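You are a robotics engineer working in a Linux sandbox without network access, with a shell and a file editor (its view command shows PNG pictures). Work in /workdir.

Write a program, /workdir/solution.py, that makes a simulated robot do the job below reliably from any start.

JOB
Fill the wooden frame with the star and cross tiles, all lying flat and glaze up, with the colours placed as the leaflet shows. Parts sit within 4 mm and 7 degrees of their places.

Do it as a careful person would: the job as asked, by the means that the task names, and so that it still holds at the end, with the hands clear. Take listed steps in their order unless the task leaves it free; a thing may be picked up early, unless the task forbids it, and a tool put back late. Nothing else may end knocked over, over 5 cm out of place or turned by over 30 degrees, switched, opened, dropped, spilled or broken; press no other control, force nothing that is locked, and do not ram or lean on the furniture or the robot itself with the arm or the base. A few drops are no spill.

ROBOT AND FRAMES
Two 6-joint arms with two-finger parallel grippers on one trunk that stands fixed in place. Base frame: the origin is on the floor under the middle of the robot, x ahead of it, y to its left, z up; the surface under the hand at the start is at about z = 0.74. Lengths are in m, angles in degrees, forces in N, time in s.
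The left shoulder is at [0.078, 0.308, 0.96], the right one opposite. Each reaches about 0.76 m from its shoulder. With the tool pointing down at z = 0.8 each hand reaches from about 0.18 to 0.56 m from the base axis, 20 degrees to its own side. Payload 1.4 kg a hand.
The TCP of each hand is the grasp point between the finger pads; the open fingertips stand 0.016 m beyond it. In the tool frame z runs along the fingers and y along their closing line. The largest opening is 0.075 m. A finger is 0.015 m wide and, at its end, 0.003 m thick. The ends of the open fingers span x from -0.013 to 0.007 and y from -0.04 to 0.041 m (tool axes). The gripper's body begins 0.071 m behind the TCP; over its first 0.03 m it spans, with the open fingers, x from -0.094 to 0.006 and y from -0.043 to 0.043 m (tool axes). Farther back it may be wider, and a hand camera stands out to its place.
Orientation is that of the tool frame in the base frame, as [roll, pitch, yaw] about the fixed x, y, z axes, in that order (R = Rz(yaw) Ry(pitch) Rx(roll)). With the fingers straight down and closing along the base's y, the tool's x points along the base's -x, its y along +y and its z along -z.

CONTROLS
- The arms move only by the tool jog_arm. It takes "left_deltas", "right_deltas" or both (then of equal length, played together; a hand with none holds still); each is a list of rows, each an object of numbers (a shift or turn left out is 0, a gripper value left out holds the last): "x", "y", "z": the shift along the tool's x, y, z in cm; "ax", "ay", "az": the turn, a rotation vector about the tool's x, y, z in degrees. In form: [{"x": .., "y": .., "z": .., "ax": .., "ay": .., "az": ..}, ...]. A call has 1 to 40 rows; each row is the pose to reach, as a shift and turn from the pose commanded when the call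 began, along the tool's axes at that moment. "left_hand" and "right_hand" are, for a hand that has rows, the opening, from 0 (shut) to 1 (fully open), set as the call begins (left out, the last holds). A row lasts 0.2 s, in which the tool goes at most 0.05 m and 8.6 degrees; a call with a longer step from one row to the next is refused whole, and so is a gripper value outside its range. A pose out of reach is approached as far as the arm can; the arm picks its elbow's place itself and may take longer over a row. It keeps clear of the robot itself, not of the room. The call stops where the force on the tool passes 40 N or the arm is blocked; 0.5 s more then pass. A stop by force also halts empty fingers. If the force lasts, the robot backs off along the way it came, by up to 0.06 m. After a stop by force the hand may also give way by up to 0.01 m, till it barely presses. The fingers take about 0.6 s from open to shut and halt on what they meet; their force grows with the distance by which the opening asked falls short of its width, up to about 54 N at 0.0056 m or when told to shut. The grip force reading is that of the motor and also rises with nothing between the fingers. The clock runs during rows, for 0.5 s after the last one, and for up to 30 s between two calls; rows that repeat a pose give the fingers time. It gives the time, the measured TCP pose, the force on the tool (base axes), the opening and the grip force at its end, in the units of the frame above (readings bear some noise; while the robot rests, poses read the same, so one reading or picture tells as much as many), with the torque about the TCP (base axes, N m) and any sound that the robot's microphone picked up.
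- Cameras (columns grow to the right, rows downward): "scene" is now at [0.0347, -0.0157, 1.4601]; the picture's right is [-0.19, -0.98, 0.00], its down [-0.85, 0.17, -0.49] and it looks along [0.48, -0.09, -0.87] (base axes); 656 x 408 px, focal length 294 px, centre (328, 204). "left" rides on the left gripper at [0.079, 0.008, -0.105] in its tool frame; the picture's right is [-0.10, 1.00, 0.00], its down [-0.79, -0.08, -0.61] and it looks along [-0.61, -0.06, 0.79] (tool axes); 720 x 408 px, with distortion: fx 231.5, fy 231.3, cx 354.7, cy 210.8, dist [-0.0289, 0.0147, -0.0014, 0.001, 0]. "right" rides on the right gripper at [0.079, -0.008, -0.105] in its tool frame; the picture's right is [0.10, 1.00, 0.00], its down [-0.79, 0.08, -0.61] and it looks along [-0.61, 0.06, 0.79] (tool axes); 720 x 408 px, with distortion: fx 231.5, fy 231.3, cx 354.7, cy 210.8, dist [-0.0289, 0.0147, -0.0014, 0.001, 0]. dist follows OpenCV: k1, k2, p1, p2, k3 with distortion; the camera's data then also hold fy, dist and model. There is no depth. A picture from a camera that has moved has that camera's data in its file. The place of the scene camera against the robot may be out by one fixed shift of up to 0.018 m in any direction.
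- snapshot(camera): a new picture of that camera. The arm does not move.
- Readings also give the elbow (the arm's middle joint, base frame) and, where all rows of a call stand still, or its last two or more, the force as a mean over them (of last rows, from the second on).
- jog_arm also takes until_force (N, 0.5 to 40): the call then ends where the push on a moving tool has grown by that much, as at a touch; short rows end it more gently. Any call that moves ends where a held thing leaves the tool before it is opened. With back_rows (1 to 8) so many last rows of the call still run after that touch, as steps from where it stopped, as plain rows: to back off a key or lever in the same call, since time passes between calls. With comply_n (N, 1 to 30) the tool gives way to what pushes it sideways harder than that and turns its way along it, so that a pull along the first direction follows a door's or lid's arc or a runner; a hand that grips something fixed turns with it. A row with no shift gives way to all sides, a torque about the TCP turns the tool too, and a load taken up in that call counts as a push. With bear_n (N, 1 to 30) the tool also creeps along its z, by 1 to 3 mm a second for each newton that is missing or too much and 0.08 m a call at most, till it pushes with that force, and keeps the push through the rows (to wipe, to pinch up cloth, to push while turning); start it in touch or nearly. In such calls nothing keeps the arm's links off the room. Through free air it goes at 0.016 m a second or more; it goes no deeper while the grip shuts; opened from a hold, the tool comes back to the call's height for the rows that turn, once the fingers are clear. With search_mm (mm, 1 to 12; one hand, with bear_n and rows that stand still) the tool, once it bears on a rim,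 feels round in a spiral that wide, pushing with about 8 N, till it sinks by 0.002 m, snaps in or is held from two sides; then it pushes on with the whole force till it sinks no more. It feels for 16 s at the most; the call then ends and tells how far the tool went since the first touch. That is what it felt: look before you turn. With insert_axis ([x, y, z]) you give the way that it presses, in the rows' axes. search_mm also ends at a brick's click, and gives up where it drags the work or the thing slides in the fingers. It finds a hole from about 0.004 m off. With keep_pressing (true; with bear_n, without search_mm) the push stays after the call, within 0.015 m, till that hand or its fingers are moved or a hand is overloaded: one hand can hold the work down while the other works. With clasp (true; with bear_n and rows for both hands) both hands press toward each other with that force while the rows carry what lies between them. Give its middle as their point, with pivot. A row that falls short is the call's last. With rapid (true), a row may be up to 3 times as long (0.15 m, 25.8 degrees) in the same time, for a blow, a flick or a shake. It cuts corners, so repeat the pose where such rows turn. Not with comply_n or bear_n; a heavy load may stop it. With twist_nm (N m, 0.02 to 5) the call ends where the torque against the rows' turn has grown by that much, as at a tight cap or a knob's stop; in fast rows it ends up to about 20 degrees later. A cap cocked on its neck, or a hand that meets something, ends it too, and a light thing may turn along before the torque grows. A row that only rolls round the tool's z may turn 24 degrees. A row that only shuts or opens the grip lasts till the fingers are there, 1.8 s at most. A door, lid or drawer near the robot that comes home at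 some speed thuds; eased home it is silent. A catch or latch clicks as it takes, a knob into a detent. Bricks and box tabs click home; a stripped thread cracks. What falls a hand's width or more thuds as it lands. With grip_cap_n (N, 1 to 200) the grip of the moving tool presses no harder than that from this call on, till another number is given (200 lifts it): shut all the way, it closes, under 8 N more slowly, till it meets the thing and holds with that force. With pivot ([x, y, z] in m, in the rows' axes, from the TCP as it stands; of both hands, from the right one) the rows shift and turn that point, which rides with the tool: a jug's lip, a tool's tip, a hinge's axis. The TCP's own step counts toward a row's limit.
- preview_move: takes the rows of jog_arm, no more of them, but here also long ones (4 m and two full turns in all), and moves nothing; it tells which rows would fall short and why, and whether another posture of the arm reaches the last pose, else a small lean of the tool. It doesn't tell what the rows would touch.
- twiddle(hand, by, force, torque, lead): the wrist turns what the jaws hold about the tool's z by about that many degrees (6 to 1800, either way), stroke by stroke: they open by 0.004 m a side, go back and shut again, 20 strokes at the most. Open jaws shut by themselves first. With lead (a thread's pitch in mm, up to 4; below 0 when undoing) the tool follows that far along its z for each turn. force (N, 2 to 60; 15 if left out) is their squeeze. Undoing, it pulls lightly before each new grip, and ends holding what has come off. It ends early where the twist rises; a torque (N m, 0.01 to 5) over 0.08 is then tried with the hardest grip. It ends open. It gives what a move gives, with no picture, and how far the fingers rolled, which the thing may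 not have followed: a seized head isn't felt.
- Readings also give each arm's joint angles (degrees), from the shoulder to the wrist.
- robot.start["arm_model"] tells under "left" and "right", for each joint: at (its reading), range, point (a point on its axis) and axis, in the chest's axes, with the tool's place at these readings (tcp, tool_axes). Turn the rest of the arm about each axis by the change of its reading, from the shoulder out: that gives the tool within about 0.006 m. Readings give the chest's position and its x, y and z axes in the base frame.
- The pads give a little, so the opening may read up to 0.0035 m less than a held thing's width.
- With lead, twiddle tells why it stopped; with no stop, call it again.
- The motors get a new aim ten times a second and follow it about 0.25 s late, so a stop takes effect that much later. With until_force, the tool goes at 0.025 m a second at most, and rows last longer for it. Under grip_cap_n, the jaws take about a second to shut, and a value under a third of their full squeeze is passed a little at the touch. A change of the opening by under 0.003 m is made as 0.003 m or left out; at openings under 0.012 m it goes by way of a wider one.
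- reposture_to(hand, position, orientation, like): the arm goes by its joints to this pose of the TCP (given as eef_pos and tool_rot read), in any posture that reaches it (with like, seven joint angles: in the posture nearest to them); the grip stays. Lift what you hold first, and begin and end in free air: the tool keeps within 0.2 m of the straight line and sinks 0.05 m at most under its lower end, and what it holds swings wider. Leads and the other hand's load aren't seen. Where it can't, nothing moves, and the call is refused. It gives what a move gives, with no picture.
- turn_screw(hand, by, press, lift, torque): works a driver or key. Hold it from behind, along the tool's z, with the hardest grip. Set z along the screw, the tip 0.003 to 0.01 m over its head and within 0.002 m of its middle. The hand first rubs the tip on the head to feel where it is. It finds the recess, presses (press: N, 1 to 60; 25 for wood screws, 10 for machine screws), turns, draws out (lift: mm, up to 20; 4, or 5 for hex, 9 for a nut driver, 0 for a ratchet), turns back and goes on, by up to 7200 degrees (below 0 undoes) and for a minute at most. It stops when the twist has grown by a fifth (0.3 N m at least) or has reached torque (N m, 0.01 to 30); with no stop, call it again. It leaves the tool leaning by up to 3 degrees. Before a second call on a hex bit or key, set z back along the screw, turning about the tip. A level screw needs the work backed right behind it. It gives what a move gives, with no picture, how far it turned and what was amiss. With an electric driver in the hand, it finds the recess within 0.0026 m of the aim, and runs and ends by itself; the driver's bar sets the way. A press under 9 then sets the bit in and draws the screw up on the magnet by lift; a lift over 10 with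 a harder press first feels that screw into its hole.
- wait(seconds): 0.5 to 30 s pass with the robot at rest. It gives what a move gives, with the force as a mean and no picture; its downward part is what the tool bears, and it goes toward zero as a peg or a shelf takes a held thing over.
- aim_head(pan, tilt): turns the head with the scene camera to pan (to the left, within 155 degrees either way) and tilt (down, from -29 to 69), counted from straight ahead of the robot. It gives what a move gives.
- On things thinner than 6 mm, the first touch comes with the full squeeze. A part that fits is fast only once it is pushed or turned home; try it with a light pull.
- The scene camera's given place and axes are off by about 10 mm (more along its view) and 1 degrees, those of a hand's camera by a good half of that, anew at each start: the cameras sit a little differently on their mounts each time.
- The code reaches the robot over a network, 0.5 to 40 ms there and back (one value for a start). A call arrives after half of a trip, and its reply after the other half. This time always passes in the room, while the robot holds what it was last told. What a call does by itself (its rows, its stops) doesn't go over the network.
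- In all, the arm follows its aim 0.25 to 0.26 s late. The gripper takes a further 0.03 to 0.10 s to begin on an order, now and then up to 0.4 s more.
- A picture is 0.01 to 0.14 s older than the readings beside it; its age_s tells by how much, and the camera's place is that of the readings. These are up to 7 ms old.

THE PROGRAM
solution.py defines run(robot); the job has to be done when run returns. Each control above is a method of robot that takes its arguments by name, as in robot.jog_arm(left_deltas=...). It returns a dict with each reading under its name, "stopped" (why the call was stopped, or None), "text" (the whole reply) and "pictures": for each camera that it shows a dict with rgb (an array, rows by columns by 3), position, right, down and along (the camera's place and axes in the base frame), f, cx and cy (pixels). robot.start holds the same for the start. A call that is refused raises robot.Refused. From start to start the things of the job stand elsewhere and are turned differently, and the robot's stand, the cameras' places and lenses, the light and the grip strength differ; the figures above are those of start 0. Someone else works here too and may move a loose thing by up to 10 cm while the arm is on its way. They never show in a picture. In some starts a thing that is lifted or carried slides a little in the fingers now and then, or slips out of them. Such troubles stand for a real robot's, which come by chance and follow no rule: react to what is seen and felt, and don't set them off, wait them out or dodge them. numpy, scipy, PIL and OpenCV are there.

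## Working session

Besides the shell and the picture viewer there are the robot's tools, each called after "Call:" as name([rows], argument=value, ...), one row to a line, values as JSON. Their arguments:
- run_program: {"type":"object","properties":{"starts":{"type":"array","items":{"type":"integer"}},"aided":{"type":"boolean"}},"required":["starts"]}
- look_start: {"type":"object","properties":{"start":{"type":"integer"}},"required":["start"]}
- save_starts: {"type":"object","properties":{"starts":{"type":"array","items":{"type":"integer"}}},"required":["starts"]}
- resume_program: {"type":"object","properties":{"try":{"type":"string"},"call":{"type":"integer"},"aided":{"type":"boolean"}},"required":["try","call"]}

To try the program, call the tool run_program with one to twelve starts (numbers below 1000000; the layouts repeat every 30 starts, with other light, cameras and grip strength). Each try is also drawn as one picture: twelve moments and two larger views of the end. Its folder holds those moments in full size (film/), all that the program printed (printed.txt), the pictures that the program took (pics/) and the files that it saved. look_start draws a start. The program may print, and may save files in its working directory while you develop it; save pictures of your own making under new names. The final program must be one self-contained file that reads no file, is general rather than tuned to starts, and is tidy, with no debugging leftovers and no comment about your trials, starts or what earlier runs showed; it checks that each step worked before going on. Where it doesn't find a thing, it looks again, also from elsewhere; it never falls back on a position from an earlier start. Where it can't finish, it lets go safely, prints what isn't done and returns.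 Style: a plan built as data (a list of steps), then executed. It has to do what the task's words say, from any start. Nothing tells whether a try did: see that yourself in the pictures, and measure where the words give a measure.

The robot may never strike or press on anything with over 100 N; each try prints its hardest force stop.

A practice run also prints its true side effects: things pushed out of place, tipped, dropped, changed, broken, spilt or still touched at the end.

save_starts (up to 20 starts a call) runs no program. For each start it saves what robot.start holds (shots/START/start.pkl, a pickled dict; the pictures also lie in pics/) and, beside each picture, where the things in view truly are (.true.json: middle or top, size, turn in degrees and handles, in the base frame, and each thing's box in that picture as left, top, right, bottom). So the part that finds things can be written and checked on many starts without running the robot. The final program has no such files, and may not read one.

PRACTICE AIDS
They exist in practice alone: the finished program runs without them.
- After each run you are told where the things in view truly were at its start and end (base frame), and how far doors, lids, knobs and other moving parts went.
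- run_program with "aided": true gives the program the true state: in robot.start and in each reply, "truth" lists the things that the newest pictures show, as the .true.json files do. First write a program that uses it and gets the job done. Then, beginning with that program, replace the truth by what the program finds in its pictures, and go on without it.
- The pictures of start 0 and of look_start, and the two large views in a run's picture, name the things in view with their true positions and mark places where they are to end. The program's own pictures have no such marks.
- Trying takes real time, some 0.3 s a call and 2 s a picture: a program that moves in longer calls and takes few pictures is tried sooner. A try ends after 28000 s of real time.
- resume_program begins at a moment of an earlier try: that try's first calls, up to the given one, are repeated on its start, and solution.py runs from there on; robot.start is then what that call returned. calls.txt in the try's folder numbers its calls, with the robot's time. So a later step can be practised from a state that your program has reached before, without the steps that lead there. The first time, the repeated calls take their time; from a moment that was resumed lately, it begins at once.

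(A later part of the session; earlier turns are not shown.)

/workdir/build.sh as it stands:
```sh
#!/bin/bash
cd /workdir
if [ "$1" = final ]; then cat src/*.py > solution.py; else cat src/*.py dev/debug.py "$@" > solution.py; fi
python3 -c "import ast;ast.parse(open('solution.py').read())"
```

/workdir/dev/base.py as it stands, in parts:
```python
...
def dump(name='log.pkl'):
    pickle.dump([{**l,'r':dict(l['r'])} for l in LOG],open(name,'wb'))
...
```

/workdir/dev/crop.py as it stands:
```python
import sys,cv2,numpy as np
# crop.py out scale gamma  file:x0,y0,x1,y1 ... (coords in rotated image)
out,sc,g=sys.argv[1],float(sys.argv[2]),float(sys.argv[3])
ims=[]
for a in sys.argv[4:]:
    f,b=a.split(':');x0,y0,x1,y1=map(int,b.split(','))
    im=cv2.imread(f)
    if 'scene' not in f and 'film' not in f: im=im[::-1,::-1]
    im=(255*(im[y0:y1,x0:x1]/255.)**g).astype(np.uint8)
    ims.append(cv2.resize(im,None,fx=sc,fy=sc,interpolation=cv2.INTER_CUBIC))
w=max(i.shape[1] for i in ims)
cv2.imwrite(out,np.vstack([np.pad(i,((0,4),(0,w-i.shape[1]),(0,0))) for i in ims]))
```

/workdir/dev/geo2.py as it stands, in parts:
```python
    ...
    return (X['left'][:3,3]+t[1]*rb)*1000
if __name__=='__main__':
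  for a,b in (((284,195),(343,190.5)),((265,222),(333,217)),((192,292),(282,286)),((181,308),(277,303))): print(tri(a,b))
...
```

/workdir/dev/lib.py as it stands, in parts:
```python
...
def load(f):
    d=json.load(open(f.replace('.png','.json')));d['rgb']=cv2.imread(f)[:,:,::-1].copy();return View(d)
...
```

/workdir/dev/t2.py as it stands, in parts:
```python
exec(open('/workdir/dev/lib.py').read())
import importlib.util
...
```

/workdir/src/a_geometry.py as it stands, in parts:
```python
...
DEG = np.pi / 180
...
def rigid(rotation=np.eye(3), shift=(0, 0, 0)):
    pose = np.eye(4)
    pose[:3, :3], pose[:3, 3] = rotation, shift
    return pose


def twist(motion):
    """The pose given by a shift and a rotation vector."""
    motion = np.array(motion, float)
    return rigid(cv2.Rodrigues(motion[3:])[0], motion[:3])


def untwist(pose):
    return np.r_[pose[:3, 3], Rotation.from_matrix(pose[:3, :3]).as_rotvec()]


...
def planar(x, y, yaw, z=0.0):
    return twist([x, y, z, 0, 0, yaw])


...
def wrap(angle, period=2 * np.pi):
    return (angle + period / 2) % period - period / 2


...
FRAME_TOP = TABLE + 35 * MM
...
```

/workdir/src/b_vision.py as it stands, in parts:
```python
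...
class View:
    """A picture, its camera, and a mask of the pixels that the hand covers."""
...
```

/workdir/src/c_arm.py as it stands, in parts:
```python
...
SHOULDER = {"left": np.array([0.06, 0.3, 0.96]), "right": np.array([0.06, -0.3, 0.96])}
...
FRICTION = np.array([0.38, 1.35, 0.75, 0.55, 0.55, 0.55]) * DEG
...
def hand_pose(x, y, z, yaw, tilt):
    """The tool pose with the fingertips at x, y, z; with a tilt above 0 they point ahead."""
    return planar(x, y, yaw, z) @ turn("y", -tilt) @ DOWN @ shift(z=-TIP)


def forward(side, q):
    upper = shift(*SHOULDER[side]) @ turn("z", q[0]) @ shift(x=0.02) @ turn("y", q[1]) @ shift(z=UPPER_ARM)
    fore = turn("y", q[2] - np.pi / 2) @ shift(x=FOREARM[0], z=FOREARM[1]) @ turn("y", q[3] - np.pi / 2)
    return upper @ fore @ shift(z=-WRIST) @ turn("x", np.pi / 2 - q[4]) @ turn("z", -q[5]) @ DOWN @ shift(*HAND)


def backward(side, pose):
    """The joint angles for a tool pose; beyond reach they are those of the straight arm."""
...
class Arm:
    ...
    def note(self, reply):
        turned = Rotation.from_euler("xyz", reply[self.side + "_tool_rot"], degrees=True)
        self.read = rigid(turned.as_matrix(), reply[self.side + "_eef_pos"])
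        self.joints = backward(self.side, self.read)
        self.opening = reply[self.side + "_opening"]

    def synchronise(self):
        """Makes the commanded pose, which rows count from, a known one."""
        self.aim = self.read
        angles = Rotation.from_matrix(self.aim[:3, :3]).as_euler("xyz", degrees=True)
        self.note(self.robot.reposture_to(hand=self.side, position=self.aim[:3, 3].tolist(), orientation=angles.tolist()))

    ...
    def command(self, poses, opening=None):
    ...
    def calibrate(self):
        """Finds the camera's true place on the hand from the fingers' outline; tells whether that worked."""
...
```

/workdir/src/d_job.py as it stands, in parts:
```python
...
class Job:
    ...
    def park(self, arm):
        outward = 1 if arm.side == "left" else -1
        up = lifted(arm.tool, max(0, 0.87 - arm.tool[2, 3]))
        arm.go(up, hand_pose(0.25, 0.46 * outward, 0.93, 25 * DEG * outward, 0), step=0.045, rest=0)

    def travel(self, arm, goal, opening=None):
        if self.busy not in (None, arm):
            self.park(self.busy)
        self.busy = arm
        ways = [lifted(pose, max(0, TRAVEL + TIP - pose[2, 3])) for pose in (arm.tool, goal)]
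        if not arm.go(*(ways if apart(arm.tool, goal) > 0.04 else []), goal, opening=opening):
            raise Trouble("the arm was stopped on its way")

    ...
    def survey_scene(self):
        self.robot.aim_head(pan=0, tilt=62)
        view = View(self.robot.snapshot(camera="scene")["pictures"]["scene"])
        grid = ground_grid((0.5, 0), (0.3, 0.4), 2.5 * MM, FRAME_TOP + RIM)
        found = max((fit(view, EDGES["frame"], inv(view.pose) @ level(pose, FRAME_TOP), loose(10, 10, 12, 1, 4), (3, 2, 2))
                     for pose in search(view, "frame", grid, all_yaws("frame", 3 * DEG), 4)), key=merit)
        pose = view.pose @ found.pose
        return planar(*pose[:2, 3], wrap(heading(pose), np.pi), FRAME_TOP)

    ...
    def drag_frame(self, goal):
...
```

View /workdir/dev/a.png

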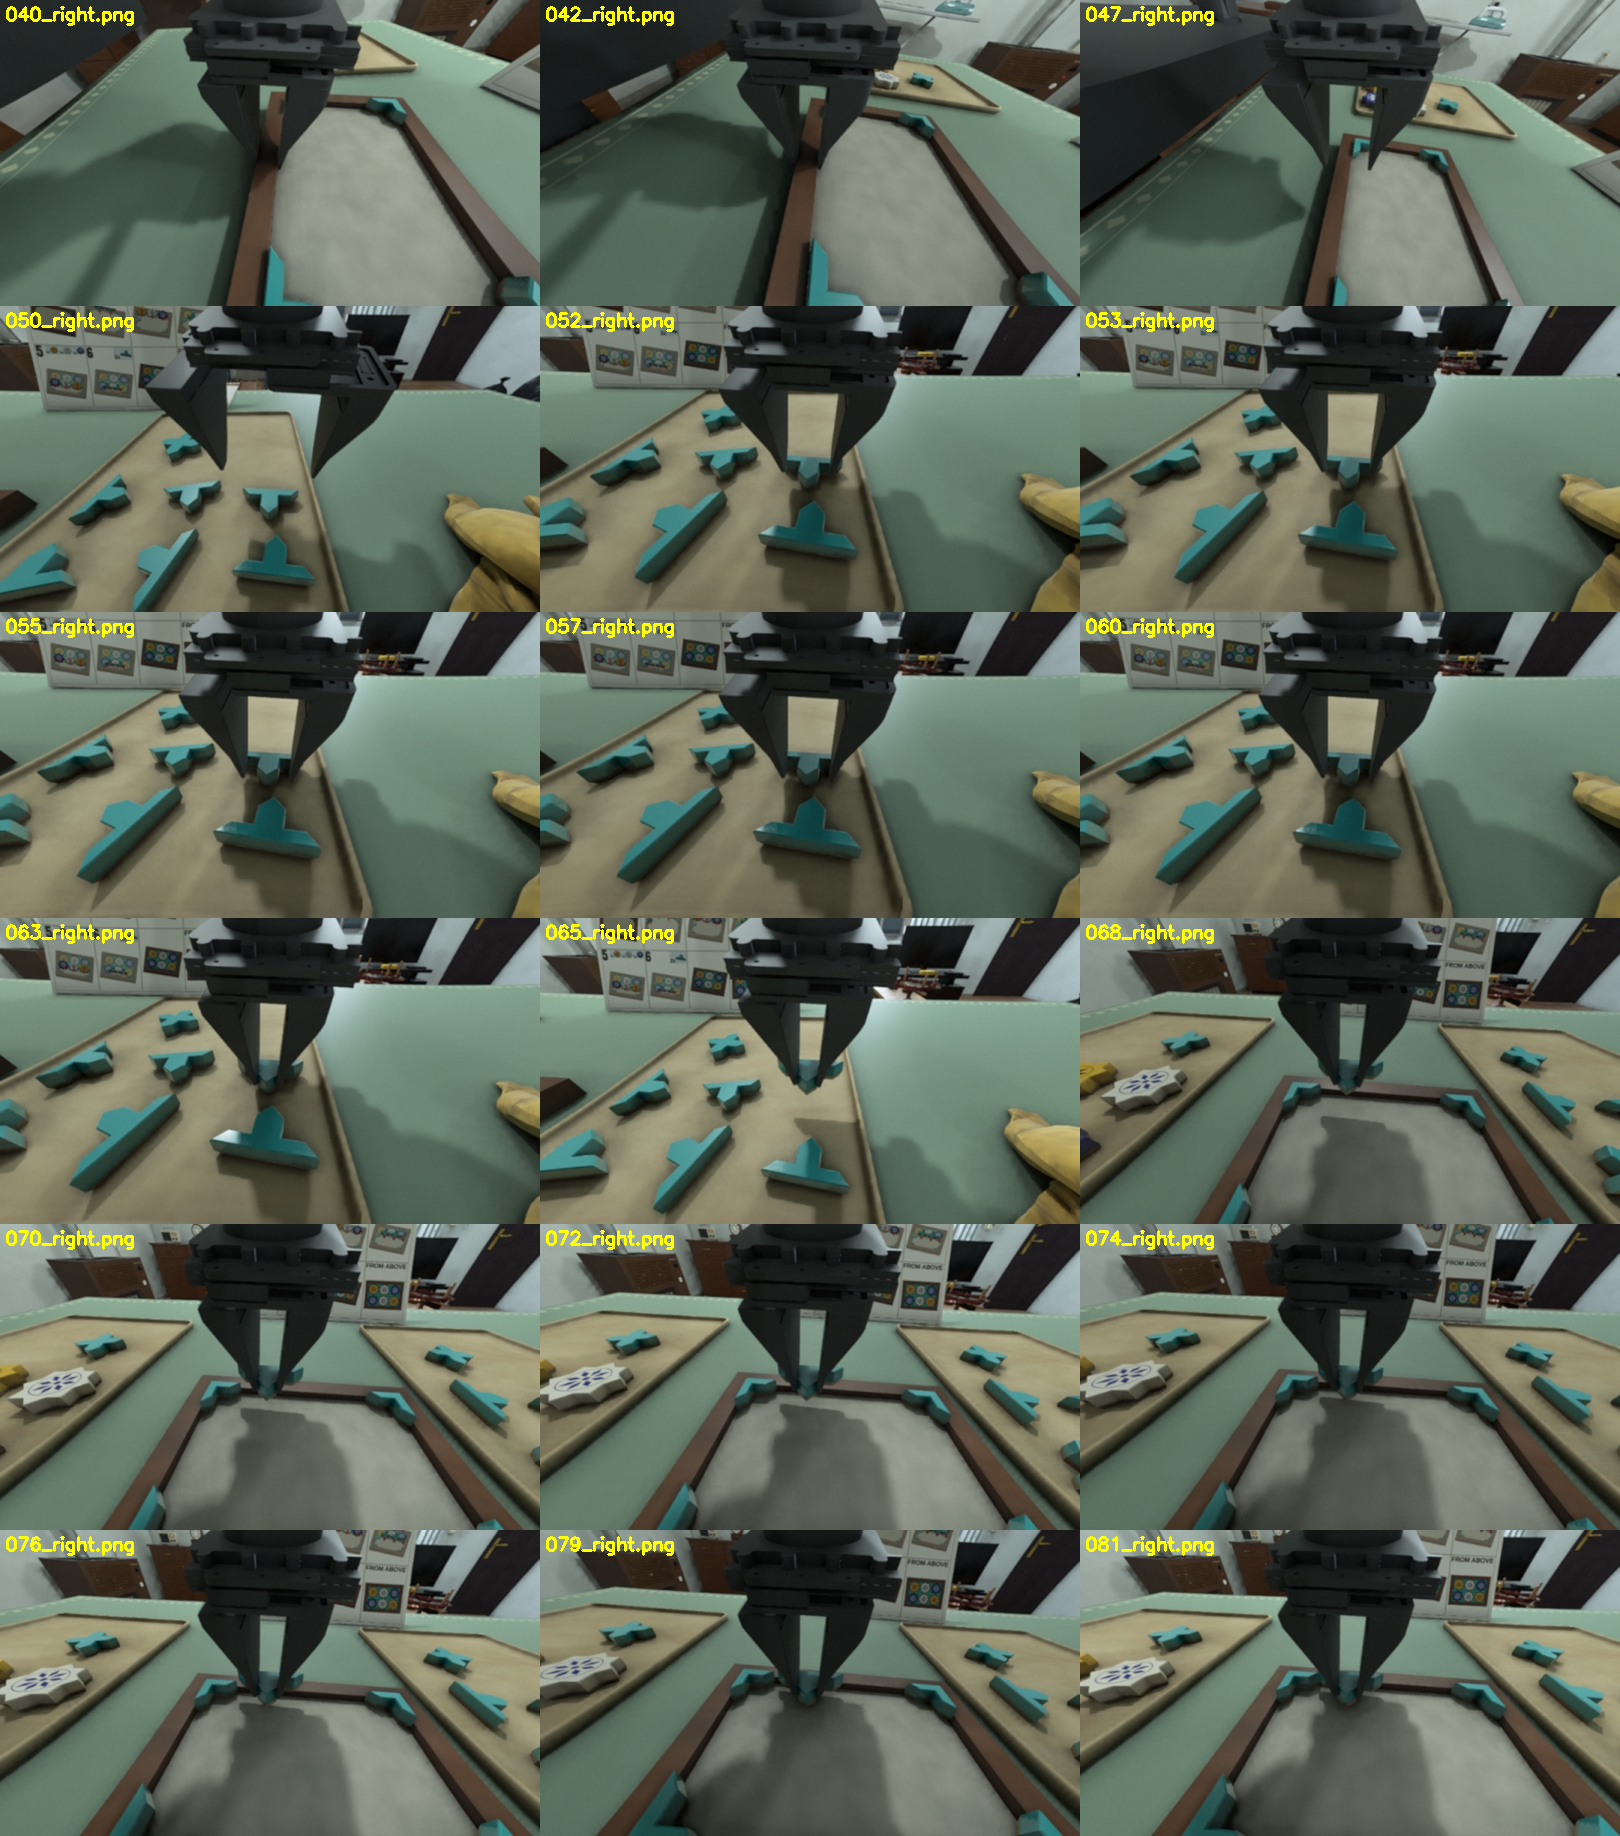

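```bash
cd /workdir; cat > dev/an5.py <<'E'
exec(open('/workdir/dev/lib.py').read())
GIVEN={'left':twist([0.0792,0.0077,-0.1043,-0.4967,-0.5472,1.6016]),'right':twist([0.0792,-0.0078,-0.1048,-0.5338,-0.4839,1.4154])}
def steps(run):
    L,F=pickle.load(open(f'runs/{run}/log.pkl','rb'));aim={};q={};out=[];cur={}
    def read(r,s): return rigid(Rotation.from_euler('xyz',r[s+'_tool_rot'],degrees=True).as_matrix(),r[s+'_eef_pos'])
    for n,(name,kw,r) in enumerate(L):
        if name=='reposture_to':
            s=kw['hand'];aim[s]=rigid(Rotation.from_euler('xyz',kw['orientation'],degrees=True).as_matrix(),kw['position']);q[s]=backward(s,read(r,s));cur[s]=None
        if name=='jog_arm':
          for s in('left','right'):
            if s+'_deltas' not in kw: continue
            rows=[aim[s]@twist(np.array([d[k] for k in('x','y','z','ax','ay','az')])*np.repeat([.01,DEG],3)) for d in kw[s+'_deltas']]
            prev=backward(s,aim[s]);aim[s]=rows[-1];q1=backward(s,read(r,s))
            cur[s]=dict(n=n,side=s,prev=prev/DEG,cmd=backward(s,aim[s])/DEG,cmds=np.array([backward(s,x) for x in rows])/DEG,q0=q[s]/DEG,q1=q1/DEG,snaps=[],rows=len(rows),t=r['clock'],grip=s+'_hand' in kw);out.append(cur[s]);q[s]=q1
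        if name=='snapshot' and kw['camera'] in q:
            s=kw['camera'];p=dict(r['pictures'][s]);p['rgb']=np.zeros((2,2,3));q[s]=backward(s,View(p).pose@inv(GIVEN[s]))
            if cur.get(s): cur[s]['snaps'].append(q[s]/DEG)
    return out
if __name__=='__main__':
    np.set_printoptions(precision=2,suppress=True,linewidth=200,floatmode='fixed',sign=' ')
    for s in steps(sys.argv[1]):
        if s['n']>=int(sys.argv[2]) and s['n']<int(sys.argv[3]) and s['snaps']: print(s['n'],s['rows'],'cmd-q0',np.clip(s['cmd']-s['q0'],-9.99,9.99),'moved',np.clip(s['snaps'][0]-s['q0'],-9.99,9.99),'lag',s['cmd']-s['snaps'][0])
E
python3 dev/an5.py 010_start1 40 70; python3 dev/crop.py dev/a.png 6 0.7 runs/010_start1/pics/065_right.png:280,180,460,260 runs/010_start1/pics/081_right.png:0,290,180,408 runs/010_start1/pics/081_right.png:0,130,180,220
```

```text
41 18 cmd-q0 [-9.99  3.96 -1.42 -3.35  0.49  9.99] moved [-9.99  2.91 -1.26 -2.71  0.31  9.99] lag [-0.16  1.06 -0.16 -0.64  0.18  0.27]
43 4 cmd-q0 [-0.79  5.58  3.37 -7.59 -1.75 -4.35] moved [-0.50  4.61  3.18 -6.86 -1.23 -3.72] lag [-0.29  0.97  0.19 -0.73 -0.52 -0.63]
46 4 cmd-q0 [-0.08  3.02 -0.14 -2.71 -0.71 -0.86] moved [-0.00  1.93  0.02 -1.65 -0.09 -0.15] lag [-0.08  1.08 -0.16 -1.07 -0.62 -0.70]
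48 3 cmd-q0 [-0.09 -0.18 -0.15 -1.40 -0.82 -0.73] moved [ 0.07 -0.05 -0.04 -0.02 -0.03  0.00] lag [-0.16 -0.12 -0.11 -1.39 -0.79 -0.73]
50 3 cmd-q0 [-0.10 -0.17 -0.15 -1.65 -0.88 -0.21] moved [ 0.05 -0.02 -0.01 -0.08  0.01  0.03] lag [-0.14 -0.16 -0.14 -1.57 -0.89 -0.24]
53 5 cmd-q0 [-0.05 -0.14 -0.23 -0.23 -0.09 -0.07] moved [ 0.03  0.02 -0.13 -0.01  0.12  0.19] lag [-0.07 -0.16 -0.10 -0.22 -0.21 -0.26]
55 3 cmd-q0 [-0.10 -5.69 -2.74  6.96 -0.11 -0.21] moved [ 0.16 -4.98 -1.72  6.04  0.05  0.07] lag [-0.25 -0.71 -1.02  0.91 -0.16 -0.27]
57 17 cmd-q0 [ 9.99  9.99 -9.99  9.99  9.99  9.99] moved [ 9.99  9.99 -9.99  9.99  9.99  9.99] lag [-0.05  1.22  0.18 -0.67  0.54  0.36]
59 3 cmd-q0 [-0.53  1.27  3.36 -4.57  0.59  0.73] moved [-0.18  0.50  1.96 -3.06  0.02  0.43] lag [-0.34  0.76  1.40 -1.50  0.56  0.30]
61 3 cmd-q0 [-0.09  1.40  0.07  0.89  1.26  0.45] moved [ 0.14  0.32 -0.00  0.49  0.84  0.36] lag [-0.22  1.08  0.07  0.40  0.43  0.09]
63 3 cmd-q0 [-0.09  1.95  0.06 -1.97 -0.89 -0.97] moved [ 0.07  0.77 -0.02 -1.23 -0.40 -0.32] lag [-0.16  1.17  0.08 -0.74 -0.49 -0.65]
65 3 cmd-q0 [-0.09 -0.13  0.07  1.08  0.60 -0.18] moved [-0.02 -0.05 -0.04  0.54  0.13  0.02] lag [-0.07 -0.08  0.11  0.54  0.47 -0.19]
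67 3 cmd-q0 [-0.09  1.70  0.08 -1.46  0.60 -0.67] moved [ 0.03  1.14  0.04 -0.14  0.04 -0.22] lag [-0.11  0.56  0.03 -1.32  0.56 -0.45]
69 3 cmd-q0 [-0.71 -1.85  0.07 -1.46 -1.80 -0.74] moved [-0.28 -0.14 -0.01 -0.90 -1.33 -0.29] lag [-0.43 -1.70  0.08 -0.56 -0.46 -0.45]
```

View /workdir/dev/a.png

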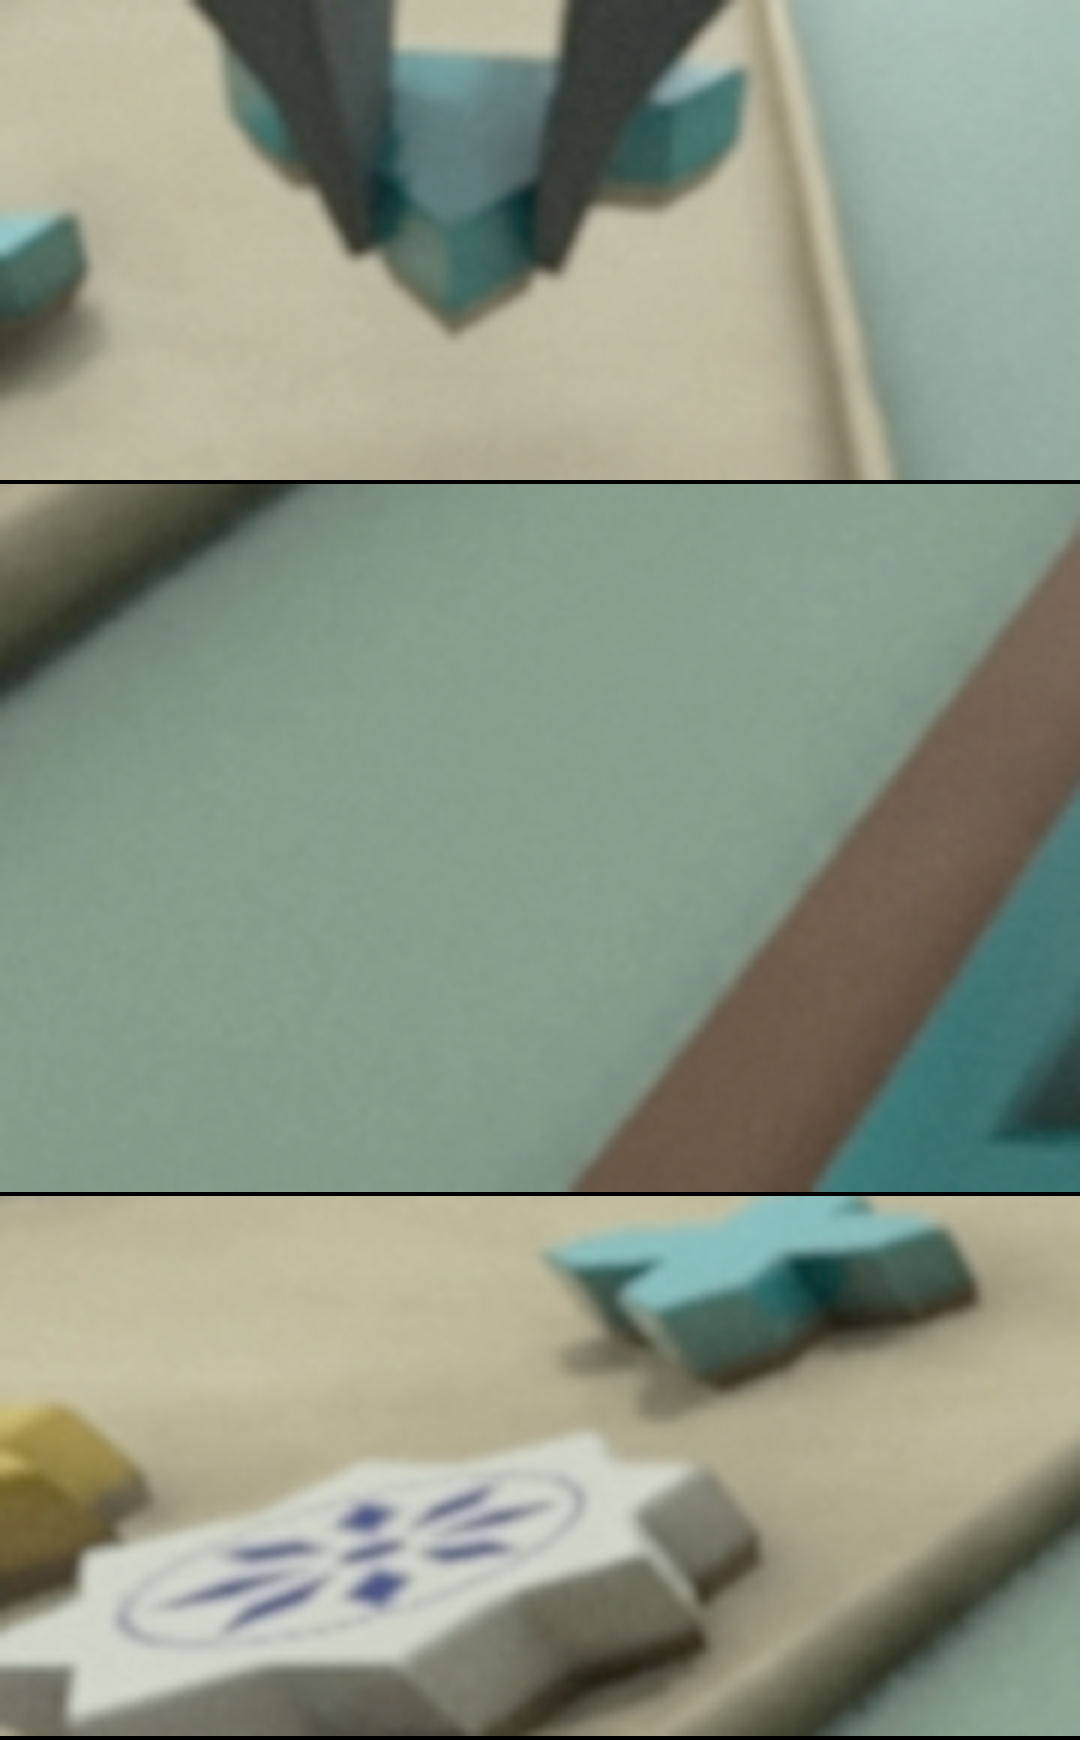

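```bash
cd /workdir; cat > dev/an6.py <<'E'
import sys
exec(open('/workdir/dev/an5.py').read().split("if __name__")[0])
np.set_printoptions(precision=2,suppress=True,linewidth=200,floatmode='fixed',sign=' ')
run=sys.argv[1];L,F=pickle.load(open(f'runs/{run}/log.pkl','rb'))
for s in steps(run):
    if s['n']<int(sys.argv[2]) or s['n']>=int(sys.argv[3]): continue
    r=L[s['n']][2];side=s['side'];q=s['q1']*DEG;T=forward(side,q)
    J=np.transpose([untwist(inv(T)@forward(side,q+1e-5*e))/1e-5 for e in np.eye(6)]);J=np.vstack([T[:3,:3]@J[:3],T[:3,:3]@J[3:]])
    tau=-J.T@np.r_[r[side+'_ft_force'],r[side+'_ft_torque']]
    print(s['n'],s['rows'],'lag',s['cmd']-s['q1'],'tau/kp',tau/np.array([80,80,80,10,10,10])/DEG)
E
python3 dev/an6.py 010_start1 40 70
```

```text
41 18 lag [-0.11  1.14 -0.26 -0.61  0.23  0.40] tau/kp [ 0.19  0.50  0.35  0.38 -0.60  0.22]
43 4 lag [-0.22  1.00  0.13 -0.70 -0.46 -0.41] tau/kp [-0.07 -0.17 -0.33 -1.75  0.16 -0.12]
46 4 lag [-0.02  1.10 -0.20 -1.07 -0.59 -0.56] tau/kp [-0.08  0.29 -0.19 -2.17 -0.02 -0.14]
48 3 lag [-0.12 -0.11 -0.12 -1.43 -0.76 -0.58] tau/kp [ 0.16  0.37  0.36  1.06 -0.59 -0.11]
50 3 lag [-0.06 -0.15 -0.17 -1.60 -0.84 -0.06] tau/kp [-0.02  0.20 -0.04 -0.95 -0.23 -0.10]
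52 3 lag [-0.10 -0.06 -0.30 -1.41 -0.85 -0.50] tau/kp [-0.04  0.02 -0.16 -1.29 -0.22  0.05]
53 5 lag [ 0.00 -0.14 -0.18 -0.15 -0.18 -0.13] tau/kp [ 0.18  0.23  0.26  0.96 -0.62  0.38]
55 3 lag [-0.17 -0.63 -1.19  1.08 -0.11 -0.07] tau/kp [ 0.06 -0.12 -0.06  0.08 -0.08 -0.03]
57 17 lag [-0.04  1.31 -0.01 -0.61  0.57  0.44] tau/kp [-0.31  0.32  0.18 -0.02  1.11 -0.20]
59 3 lag [-0.32  0.89  1.15 -1.37  0.54  0.43] tau/kp [-0.29  0.42  0.15 -0.59  0.81 -0.07]
61 3 lag [-0.20  1.14 -0.04  0.42  0.44  0.23] tau/kp [-0.35  0.19 -0.09 -1.49  0.96 -0.11]
63 3 lag [-0.13  1.33 -0.25 -0.56 -0.44 -0.53] tau/kp [ 0.24  0.11 -0.06 -1.04 -0.55  0.12]
65 3 lag [-0.08  0.18 -0.38  0.83  0.49 -0.04] tau/kp [ 0.02 -0.15 -0.12 -0.27 -0.12 -0.07]
67 3 lag [-0.12  0.62 -0.10 -1.30  0.56 -0.36] tau/kp [ 0.18 -0.55 -0.67 -3.51 -0.52  0.42]
69 3 lag [-0.39 -1.57 -0.16 -0.47 -0.41 -0.27] tau/kp [-0.19 -0.01  0.46  3.83  0.46 -0.56]
```

```bash
cd /workdir; cat > dev/x1.py <<'E'
def _run(robot):
    global VERBOSE
    VERBOSE=False
    job=Job(robot)
    for arm in job.arms.values(): job.park(arm)
    frame=job.survey_scene();arm=job.arms['right']
    for a in job.arms.values():
        a.frame=frame;job.travel(a,hand_pose(0.40,SHOULDER[a.side][1], 0.89, 0, -10 * DEG));a.calibrate()
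    job.drag_frame(planar(0.33, frame[1, 3], 0, FRAME_TOP))
    job.travel(arm,hand_pose(0.44,0.0,0.84,0,15*DEG))
    home=arm.joints.copy();rng=np.random.default_rng(0);out=[]
    for rep in range(14):
      for joints in ([0,1,2,3,4,5],[3,4,5]):
        for var in ('hold2','hold6','ramp','twice'):
            q0=arm.joints.copy();d=np.zeros(6)
            d[joints]=(np.where(q0>home,-1,1)*rng.uniform(.3,2.5 if len(joints)>3 else 1.0,6)*DEG)[joints]
            if len(joints)>3: d[1]=np.clip(d[1],-1.2*DEG,1.2*DEG)
            cmd=lambda f: forward('right',q0+d*f+np.sign(d)*FRICTION)
            if var=='hold2': arm.command([cmd(1)]*3)
            if var=='hold6': arm.command([cmd(1)]*7)
            if var=='ramp': arm.command([cmd(f) for f in(.2,.5,.75,.9,1,1,1)])
            if var=='twice': arm.command([cmd(1)]*3);q1=arm.joints.copy();arm.command([cmd(1)]*3)
            out.append((var,len(joints),d/DEG,(q0+d+np.sign(d)*FRICTION-arm.joints)/DEG,(arm.joints-q1)/DEG if var=='twice' else None))
    _pickle.dump(out,open('out.pkl','wb'))
E
./build.sh dev/x1.py
```

```text
(no output)
```

Call:
run_program(starts=[23], aided=true)

```text
start 23: the program ran to its end; ended at 246 s after 173 calls; force stops 0; side effects: none; picture: runs/011_start23/film.png
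truly, at the start (base frame, m): tile frame middle [0.494, -0.015, 0.757], turned -82.0 degrees; blue star tile middle [0.411, 0.185, 0.754], turned -85.0 degrees; yellow star tile middle [0.488, 0.28, 0.754], turned -59.0 degrees; cross tile middle [0.588, 0.242, 0.754], turned -65.0 degrees; yellow star tile middle [0.404, 0.273, 0.754], turned -46.0 degrees; white star tile middle [0.496, 0.192, 0.754], turned -33.0 degrees; white star tile middle [0.481, 0.368, 0.754], turned -72.0 degrees; blue star tile middle [0.396, 0.361, 0.754], turned -20.0 degrees; half cross tile middle [0.397, -0.234, 0.754], turned -92.0 degrees; cross tile middle [0.554, -0.298, 0.754], turned -107.0 degrees; half cross tile middle [0.374, -0.413, 0.754], turned -105.0 degrees; half cross tile middle [0.386, -0.319, 0.754], turned -27.0 degrees; half cross tile middle [0.425, -0.416, 0.754], turned 78.0 degrees; half cross tile middle [0.446, -0.334, 0.754], turned 93.0 degrees; half cross tile middle [0.461, -0.25, 0.754], turned 168.0 degrees; yellow t-shirt middle [0.351, -0.659, 0.773], its own corners (two of the hem, then the upper outer ends) [[0.287, -0.654, 0.741], [0.325, -0.664, 0.741], [0.376, -0.752, 0.741], [0.301, -0.58, 0.741]], the middle of its top edge [0.448, -0.675, 0.741], 22% lying open
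truly, at the end (base frame, m): tile frame middle [0.366, -0.024, 0.757], turned -90.0 degrees; blue star tile middle [0.411, 0.185, 0.754], turned -85.0 degrees; yellow star tile middle [0.488, 0.28, 0.754], turned -59.0 degrees; cross tile middle [0.588, 0.242, 0.754], turned -65.0 degrees; yellow star tile middle [0.404, 0.273, 0.754], turned -46.0 degrees; white star tile middle [0.496, 0.192, 0.754], turned -33.0 degrees; white star tile middle [0.481, 0.368, 0.754], turned -72.0 degrees; blue star tile middle [0.396, 0.361, 0.754], turned -20.0 degrees; half cross tile middle [0.397, -0.234, 0.754], turned -92.0 degrees; cross tile middle [0.554, -0.298, 0.754], turned -107.0 degrees; half cross tile middle [0.461, -0.25, 0.754], turned 168.0 degrees; left tile tray middle [0.536, 0.284, 0.747], turned -85.0 degrees; right tile tray middle [0.507, -0.339, 0.747], turned -97.0 degrees; tile leaflet middle [0.824, -0.109, 0.873], turned -92.0 degrees
```

```bash
cd /workdir; R=$(ls -d runs/* | tail -1); tail -8 $R/notes.txt; python3 - $R <<'E'
import pickle,sys,numpy as np
np.set_printoptions(precision=2,suppress=True,linewidth=200,floatmode='fixed',sign=' ')
o=pickle.load(open(sys.argv[1]+'/out.pkl','rb'))
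for n in (6,3):
  for var in ('hold2','hold6','ramp','twice'):
    D=np.array([x[2] for x in o if x[:2]==(var,n)]);L=np.array([x[3] for x in o if x[:2]==(var,n)]);s=np.sign(D)
    print(n,var,'lag',(L*s).mean(0),'sd',(L*s).std(0) if n==6 else np.where(s[0]!=0,(L*s).std(0),L.std(0)))
print('twice extra',np.array([x[4]*np.sign(x[2]) for x in o if x[0]=='twice']).mean(0))
for x in o[:32]: print(x[0].ljust(5),x[2],x[3])
E
```

```text
17 DRAG to (330 -31 775.0 0.0)
19  frame (500 -11 775.0 8.7) sc 0.63 seen 0.81 dq [ 0.2 -0.4  0.8 -2.7  0.5  0.2] 
21  frame (500 -11 775.0 8.6) sc 0.62 seen 0.64 dq [ 0.2 -0.2  0.8 -2.8  0.7  0.2] 
23  frame (501 -11 775.0 8.5) sc 0.67 seen 0.46 dq [ 0.3 -0.2  0.8 -2.9  0.8  0.2] 
26  frame (501 -11 775.0 8.4) sc 0.67 seen 0.39 dq [ 0.3 -0.2  0.8 -2.9  0.6  0.2] 
28  frame (370 -21 775.0 1.0) sc 0.67 seen 0.57 dq [ 0.4 -0.4  1.5 -3.6  1.2 -0.1] 
32  frame (372 -22 775.0 0.4) sc 0.69 seen 0.70 dq [ 0.6 -0.3  1.3 -3.0  1.0  0.1] 
real time 164 clock 245.8 calls 173
6 hold2 lag [ 0.23  1.39  1.09  0.69  0.74  0.53] sd [ 0.13  0.20  0.53  0.24  0.15  0.12]
6 hold6 lag [ 0.26  1.53  0.69  0.57  0.70  0.53] sd [ 0.21  0.33  0.64  0.39  0.13  0.21]
6 ramp lag [ 0.47  1.60  1.04  0.69  0.81  0.53] sd [ 0.06  0.22  0.44  0.28  0.06  0.12]
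6 twice lag [ 0.35  1.59  0.52  0.45  0.67  0.50] sd [ 0.19  0.25  0.51  0.33  0.18  0.10]
3 hold2 lag [ 0.00  0.00  0.00  0.60  0.73  0.59] sd [ 0.11  0.08  0.17  0.31  0.11  0.13]
3 hold6 lag [ 0.00  0.00  0.00  0.63  0.76  0.60] sd [ 0.06  0.06  0.10  0.23  0.13  0.15]
3 ramp lag [ 0.00  0.00  0.00  0.65  0.71  0.54] sd [ 0.05  0.07  0.13  0.21  0.09  0.16]
3 twice lag [ 0.00  0.00  0.00  0.62  0.66  0.48] sd [ 0.04  0.06  0.10  0.23  0.14  0.16]
twice extra [ 0.00  0.01  0.01  0.03  0.02  0.05]
hold2 [ 1.70  0.89  0.39  0.34  2.09  2.31] [ 0.28  1.19  0.81  0.52  0.89  0.54]
hold6 [-1.63 -1.20 -1.50 -2.36 -2.09 -0.31] [-0.28 -1.81 -0.48 -0.80 -0.74 -0.71]
ramp  [-2.19 -0.37  1.91  0.69  2.20 -1.49] [-0.40 -1.68  0.56  0.70  0.83 -0.44]
twice [ 0.96 -1.20 -0.36  0.57 -1.78 -1.72] [ 0.49 -1.49 -0.94  0.49 -0.61 -0.36]
hold2 [ 0.00  0.00  0.00  0.99 -0.78  0.76] [ 0.08 -0.10  0.10  0.82 -0.60  0.61]
hold6 [ 0.00  0.00  0.00 -0.81  0.67  0.52] [ 0.06  0.06 -0.12 -0.35  0.63  0.27]
ramp  [ 0.00  0.00  0.00  0.55  0.70 -0.53] [-0.03 -0.07  0.09  1.01  0.66 -0.73]
twice [ 0.00  0.00  0.00  0.92 -0.46  0.74] [-0.03  0.03 -0.06  0.72 -0.85  0.56]
hold2 [ 0.48  1.20 -2.03  0.83 -2.23 -0.43] [ 0.39  1.06 -0.51  0.39 -0.59 -0.49]
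hold6 [ 1.04 -0.63  1.29 -2.05  0.81 -0.41] [ 0.16 -1.72  1.38 -1.04  0.39 -0.68]
ramp  [-1.19 -0.74  0.50  1.58  0.96  1.78] [-0.38 -1.76  0.54  0.34  0.88  0.57]
twice [ 0.74 -1.20  1.10 -0.53  1.68 -2.34] [ 0.39 -1.68  0.36 -0.39  0.75 -0.69]
hold2 [ 0.00  0.00  0.00 -0.60 -0.73  1.00] [ 0.05 -0.08  0.06 -0.85 -0.69  0.37]
hold6 [ 0.00  0.00  0.00 -0.65 -0.67 -0.85] [ 0.03 -0.06  0.06 -0.46 -0.45 -0.58]
ramp  [ 0.00  0.00  0.00  0.95  0.38  0.81] [ 0.07 -0.01  0.03  0.54  0.72  0.62]
twice [ 0.00  0.00  0.00 -0.90 -0.99 -0.97] [-0.02 -0.03 -0.02 -0.51 -0.73 -0.54]
hold2 [ 0.63  1.20 -2.26  2.11  1.36  0.81] [ 0.38  1.60 -1.27  0.78  0.81  0.59]
hold6 [-2.06 -1.20  0.89 -1.49 -1.27 -2.35] [-0.22 -1.55  0.21 -0.24 -0.91 -0.64]
ramp  [ 0.39  1.20 -1.65  0.36  1.88  0.34] [ 0.39  1.53 -1.23  0.60  0.85  0.47]
twice [ 1.97 -1.20  2.34  0.45 -2.15  0.45] [ 0.15 -1.47  0.14  0.50 -0.46  0.47]
hold2 [ 0.00  0.00  0.00 -0.69  0.48  0.47] [ 0.03 -0.10  0.10 -1.02  0.67  0.68]
hold6 [ 0.00  0.00  0.00 -0.50  0.71  0.69] [ 0.04  0.02 -0.06 -0.38  0.79  0.75]
ramp  [ 0.00  0.00  0.00  0.59  0.87  0.74] [ 0.08 -0.08  0.13  0.51  0.86  0.70]
twice [ 0.00  0.00  0.00 -0.72 -0.89 -0.40] [ 0.06 -0.02  0.02 -0.81 -0.70 -0.54]
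hold2 [-1.19  1.20 -0.39  2.11  1.21  2.13] [-0.28  1.14 -0.86  0.62  0.82  0.73]
hold6 [ 0.32 -1.10 -0.47 -1.74 -0.90 -1.85] [ 0.22 -2.09 -0.35 -1.11 -0.64 -0.82]
ramp  [ 2.38 -0.58 -2.20 -0.43  1.14 -1.25] [ 0.45 -1.65 -0.94 -0.34  0.85 -0.57]
twice [-1.38 -1.20  2.01  0.98 -0.89  2.20] [-0.62 -1.84  0.62  0.59 -0.82  0.43]
hold2 [ 0.00  0.00  0.00 -1.00  0.52 -0.43] [-0.23  0.02 -0.16 -0.22  0.60 -0.57]
hold6 [ 0.00  0.00  0.00  0.97 -0.95 -0.82] [-0.08 -0.03  0.07  0.86 -0.68 -0.64]
ramp  [ 0.00  0.00  0.00 -0.77  0.80 -0.42] [ 0.06  0.06 -0.06 -0.50  0.77 -0.71]
twice [ 0.00  0.00  0.00  0.70 -0.44  0.67] [ 0.01  0.04 -0.22  1.23 -0.74  0.61]
```

```bash
cd /workdir; cat > dev/an7.py <<'E'
import sys
exec(open('/workdir/dev/an5.py').read().split("if __name__")[0])
np.set_printoptions(precision=2,suppress=True,linewidth=200,floatmode='fixed',sign=' ')
S_=[s for s in steps('011_start23') if s['n']>34 and abs(s['cmd']-s['prev']).max()>.01]
def J(q):
    T=forward('right',q);J=np.transpose([untwist(inv(T)@forward('right',q+1e-5*e))/1e-5 for e in np.eye(6)]);return np.vstack([T[:3,:3]@J[:3],T[:3,:3]@J[3:]])
print(S_[0]['cmd'],np.linalg.svd(J(S_[0]['cmd']*DEG))[1])
for rows in ('step','ramp'):
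  for j in range(6):
    X=[];Y=[]
    for s in S_:
        isramp=abs(s['cmds'][1]-s['cmds'][-1]).max()>.01 and s['rows']==7
        if isramp!=(rows=='ramp'): continue
        d=s['cmd']-s['q0']
        if abs(s['q1'][j]-s['q0'][j])<.15 or abs(d[j])<.3: continue
        X.append(np.r_[np.sign(d[j]),1,s['cmd']-s['prev']]);Y.append((s['cmd']-s['q1'])[j])
    X=np.array(X);Y=np.array(Y);c=np.linalg.lstsq(X,Y,rcond=None)[0];c0=np.linalg.lstsq(X[:,:2],Y,rcond=None)[0]
    print(rows,j,len(Y),c,'sd %.2f'%(Y-X@c).std(),'plain',c0,'%.2f'%(Y-X[:,:2]@c0).std())
E
python3 dev/an7.py
```

```text
[ 37.72  47.14  60.95  56.69  97.26  38.83] [ 1.83  1.45  1.01  0.34  0.32  0.08]
step 0 41 [ 0.62 -0.05 -0.17  0.02 -0.00 -0.00  0.01 -0.02] sd 0.12 plain [ 0.28 -0.05] 0.19
step 1 40 [ 1.32 -0.09 -0.00  0.07 -0.02 -0.01 -0.03  0.03] sd 0.26 plain [ 1.51 -0.06] 0.28
step 2 39 [ 0.36 -0.46  0.01 -0.04  0.12 -0.01  0.02 -0.03] sd 0.44 plain [ 0.66 -0.39] 0.47
step 3 80 [ 0.54  0.08 -0.02  0.03  0.01  0.02 -0.02  0.01] sd 0.27 plain [ 0.58  0.08] 0.29
step 4 82 [ 0.61  0.03  0.00  0.01  0.00  0.01  0.05 -0.00] sd 0.13 plain [ 0.71  0.02] 0.14
step 5 82 [ 0.54  0.01 -0.01  0.01 -0.01  0.01  0.01  0.01] sd 0.14 plain [ 0.56  0.00] 0.15
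ramp 0 14 [ 0.47  0.02 -0.01  0.00  0.01 -0.01  0.00 -0.01] sd 0.05 plain [ 0.47 -0.00] 0.06
ramp 1 13 [ 1.53 -0.21  0.03  0.01 -0.06  0.07 -0.06 -0.04] sd 0.11 plain [ 1.56 -0.10] 0.21
ramp 2 13 [ 0.88 -0.31  0.01  0.04  0.02 -0.07  0.07  0.03] sd 0.18 plain [ 0.89 -0.37] 0.31
ramp 3 25 [ 0.56  0.06  0.01 -0.02 -0.04  0.06 -0.03 -0.07] sd 0.15 plain [ 0.60  0.07] 0.23
ramp 4 28 [ 0.74 -0.01  0.01 -0.00  0.01 -0.00  0.02  0.01] sd 0.08 plain [ 0.77 -0.02] 0.09
ramp 5 28 [ 0.55 -0.04 -0.03  0.00  0.01  0.02 -0.00 -0.01] sd 0.12 plain [ 0.53 -0.03] 0.14
```

```bash
cd /workdir; cat > dev/an8.py <<'E'
import sys
exec(open('/workdir/dev/an5.py').read().split("if __name__")[0])
np.set_printoptions(precision=2,suppress=True,linewidth=200,floatmode='fixed',sign=' ')
run='011_start23';L,F=pickle.load(open(f'runs/{run}/log.pkl','rb'))
S_=[s for s in steps(run) if s['n']>34]
for s in S_: s['j']=np.array(L[s['n']][2]['right_joint angles'])[[0,1,3,4,5,6]]
D=np.array([s['j']-s['q1'] for s in S_]);print('joint reading - ik(pose reading)',D.mean(0),D.std(0))
rep=[(a,b) for a,b in zip(S_,S_[1:]) if abs(b['cmd']-b['prev']).max()<.01]
print('repeat sd joints',np.std([b['j']-a['j'] for a,b in rep],0)/2**.5,'ik',np.std([b['q1']-a['q1'] for a,b in rep],0)/2**.5)
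R=[]
for a,s in zip(S_,S_[1:]):
    if abs(s['cmd']-s['prev']).max()<.01: continue
    mv=s['j']-a['j'];sg=np.where(abs(mv)>.15,np.sign(mv),np.nan);R.append((s,sg,s['cmd']-s['j']+D.mean(0)))
sg=np.array([r[1] for r in R]);lag=np.array([r[2] for r in R]);res=lag*np.nan
for j in range(6):
    for d in(1,-1):
        m=sg[:,j]==d;res[m,j]=lag[m,j]-lag[m,j].mean();print(j,d,m.sum(),'%.2f %.2f'%(lag[m,j].mean(),lag[m,j].std()),end=' | ')
    print()
m=~np.isnan(res).any(1);print(np.corrcoef(res[m].T))
print('j4 res seq',res[:40,3])
ok=~np.isnan(res[:,3])
rowv=np.array([[L[r[0]['n']][1]['right_deltas'][-1][k] for k in('x','y','z','ax','ay','az')] for r in R])
ab=np.array([np.r_[forward('right',r[0]['cmd']*DEG)[:3,3]*100,Rotation.from_matrix(forward('right',r[0]['cmd']*DEG)[:3,:3]).as_euler('xyz',degrees=True)] for r in R])
for nm,V in(('row',rowv),('abs',ab)):
  for per in(.05,.1,.2,.25,.5,1):
    print(nm,per,np.array([np.corrcoef(wrap(V[ok,k],per),res[ok,3])[0,1] for k in range(6)]))
E
python3 dev/an8.py
```

```text
joint reading - ik(pose reading) [ 0.01  0.01 -0.01  0.01 -0.00 -0.00] [ 0.03  0.05  0.08  0.07  0.04  0.05]
repeat sd joints [ 0.00  0.03  0.03  0.06  0.03  0.05] ik [ 0.02  0.04  0.05  0.08  0.04  0.05]
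0 1 30 0.24 0.24 | 0 -1 28 -0.36 0.17 | 
1 1 22 1.46 0.27 | 1 -1 30 -1.59 0.28 | 
2 1 22 0.27 0.48 | 2 -1 30 -1.13 0.44 | 
3 1 58 0.68 0.25 | 3 -1 44 -0.51 0.30 | 
4 1 59 0.74 0.13 | 4 -1 50 -0.70 0.13 | 
5 1 55 0.54 0.15 | 5 -1 53 -0.54 0.15 | 
[[ 1.00 -0.17  0.02  0.02  0.37  0.31]
 [-0.17  1.00 -0.76  0.71 -0.24 -0.13]
 [ 0.02 -0.76  1.00 -0.85  0.03  0.08]
 [ 0.02  0.71 -0.85  1.00 -0.18 -0.08]
 [ 0.37 -0.24  0.03 -0.18  1.00  0.41]
 [ 0.31 -0.13  0.08 -0.08  0.41  1.00]]
j4 res seq [-0.03 -0.21  0.24  0.14   nan -0.03 -0.27 -0.49 -0.40  0.06 -0.40  0.05 -0.16 -0.08  0.11  0.08   nan -0.05 -0.61  0.06 -0.11 -0.30 -0.11 -0.64  0.09  0.08  0.22  0.18 -0.02   nan  0.73  0.25 -0.04
  0.30  0.42  0.22 -0.04  0.00  0.06  0.35]
row 0.05 [ 0.08 -0.03  0.02 -0.04  0.04  0.01]
row 0.1 [-0.03 -0.09 -0.07  0.13  0.04 -0.07]
row 0.2 [ 0.03  0.09  0.10 -0.11  0.09  0.04]
row 0.25 [ 0.01 -0.09  0.01 -0.05  0.14  0.24]
row 0.5 [ 0.11  0.04 -0.10  0.10 -0.04  0.11]
row 1 [ 0.05 -0.09  0.08 -0.04  0.08 -0.04]
abs 0.05 [-0.02  0.20 -0.13 -0.20 -0.05  0.04]
abs 0.1 [-0.03  0.04 -0.05 -0.18 -0.07 -0.07]
abs 0.2 [-0.14 -0.06 -0.01 -0.02  0.06  0.05]
abs 0.25 [-0.05  0.04  0.15 -0.09  0.04  0.21]
abs 0.5 [ 0.07 -0.10 -0.19 -0.15 -0.05 -0.18]
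abs 1 [ 0.02  0.06  0.08  0.05 -0.09 -0.08]
```

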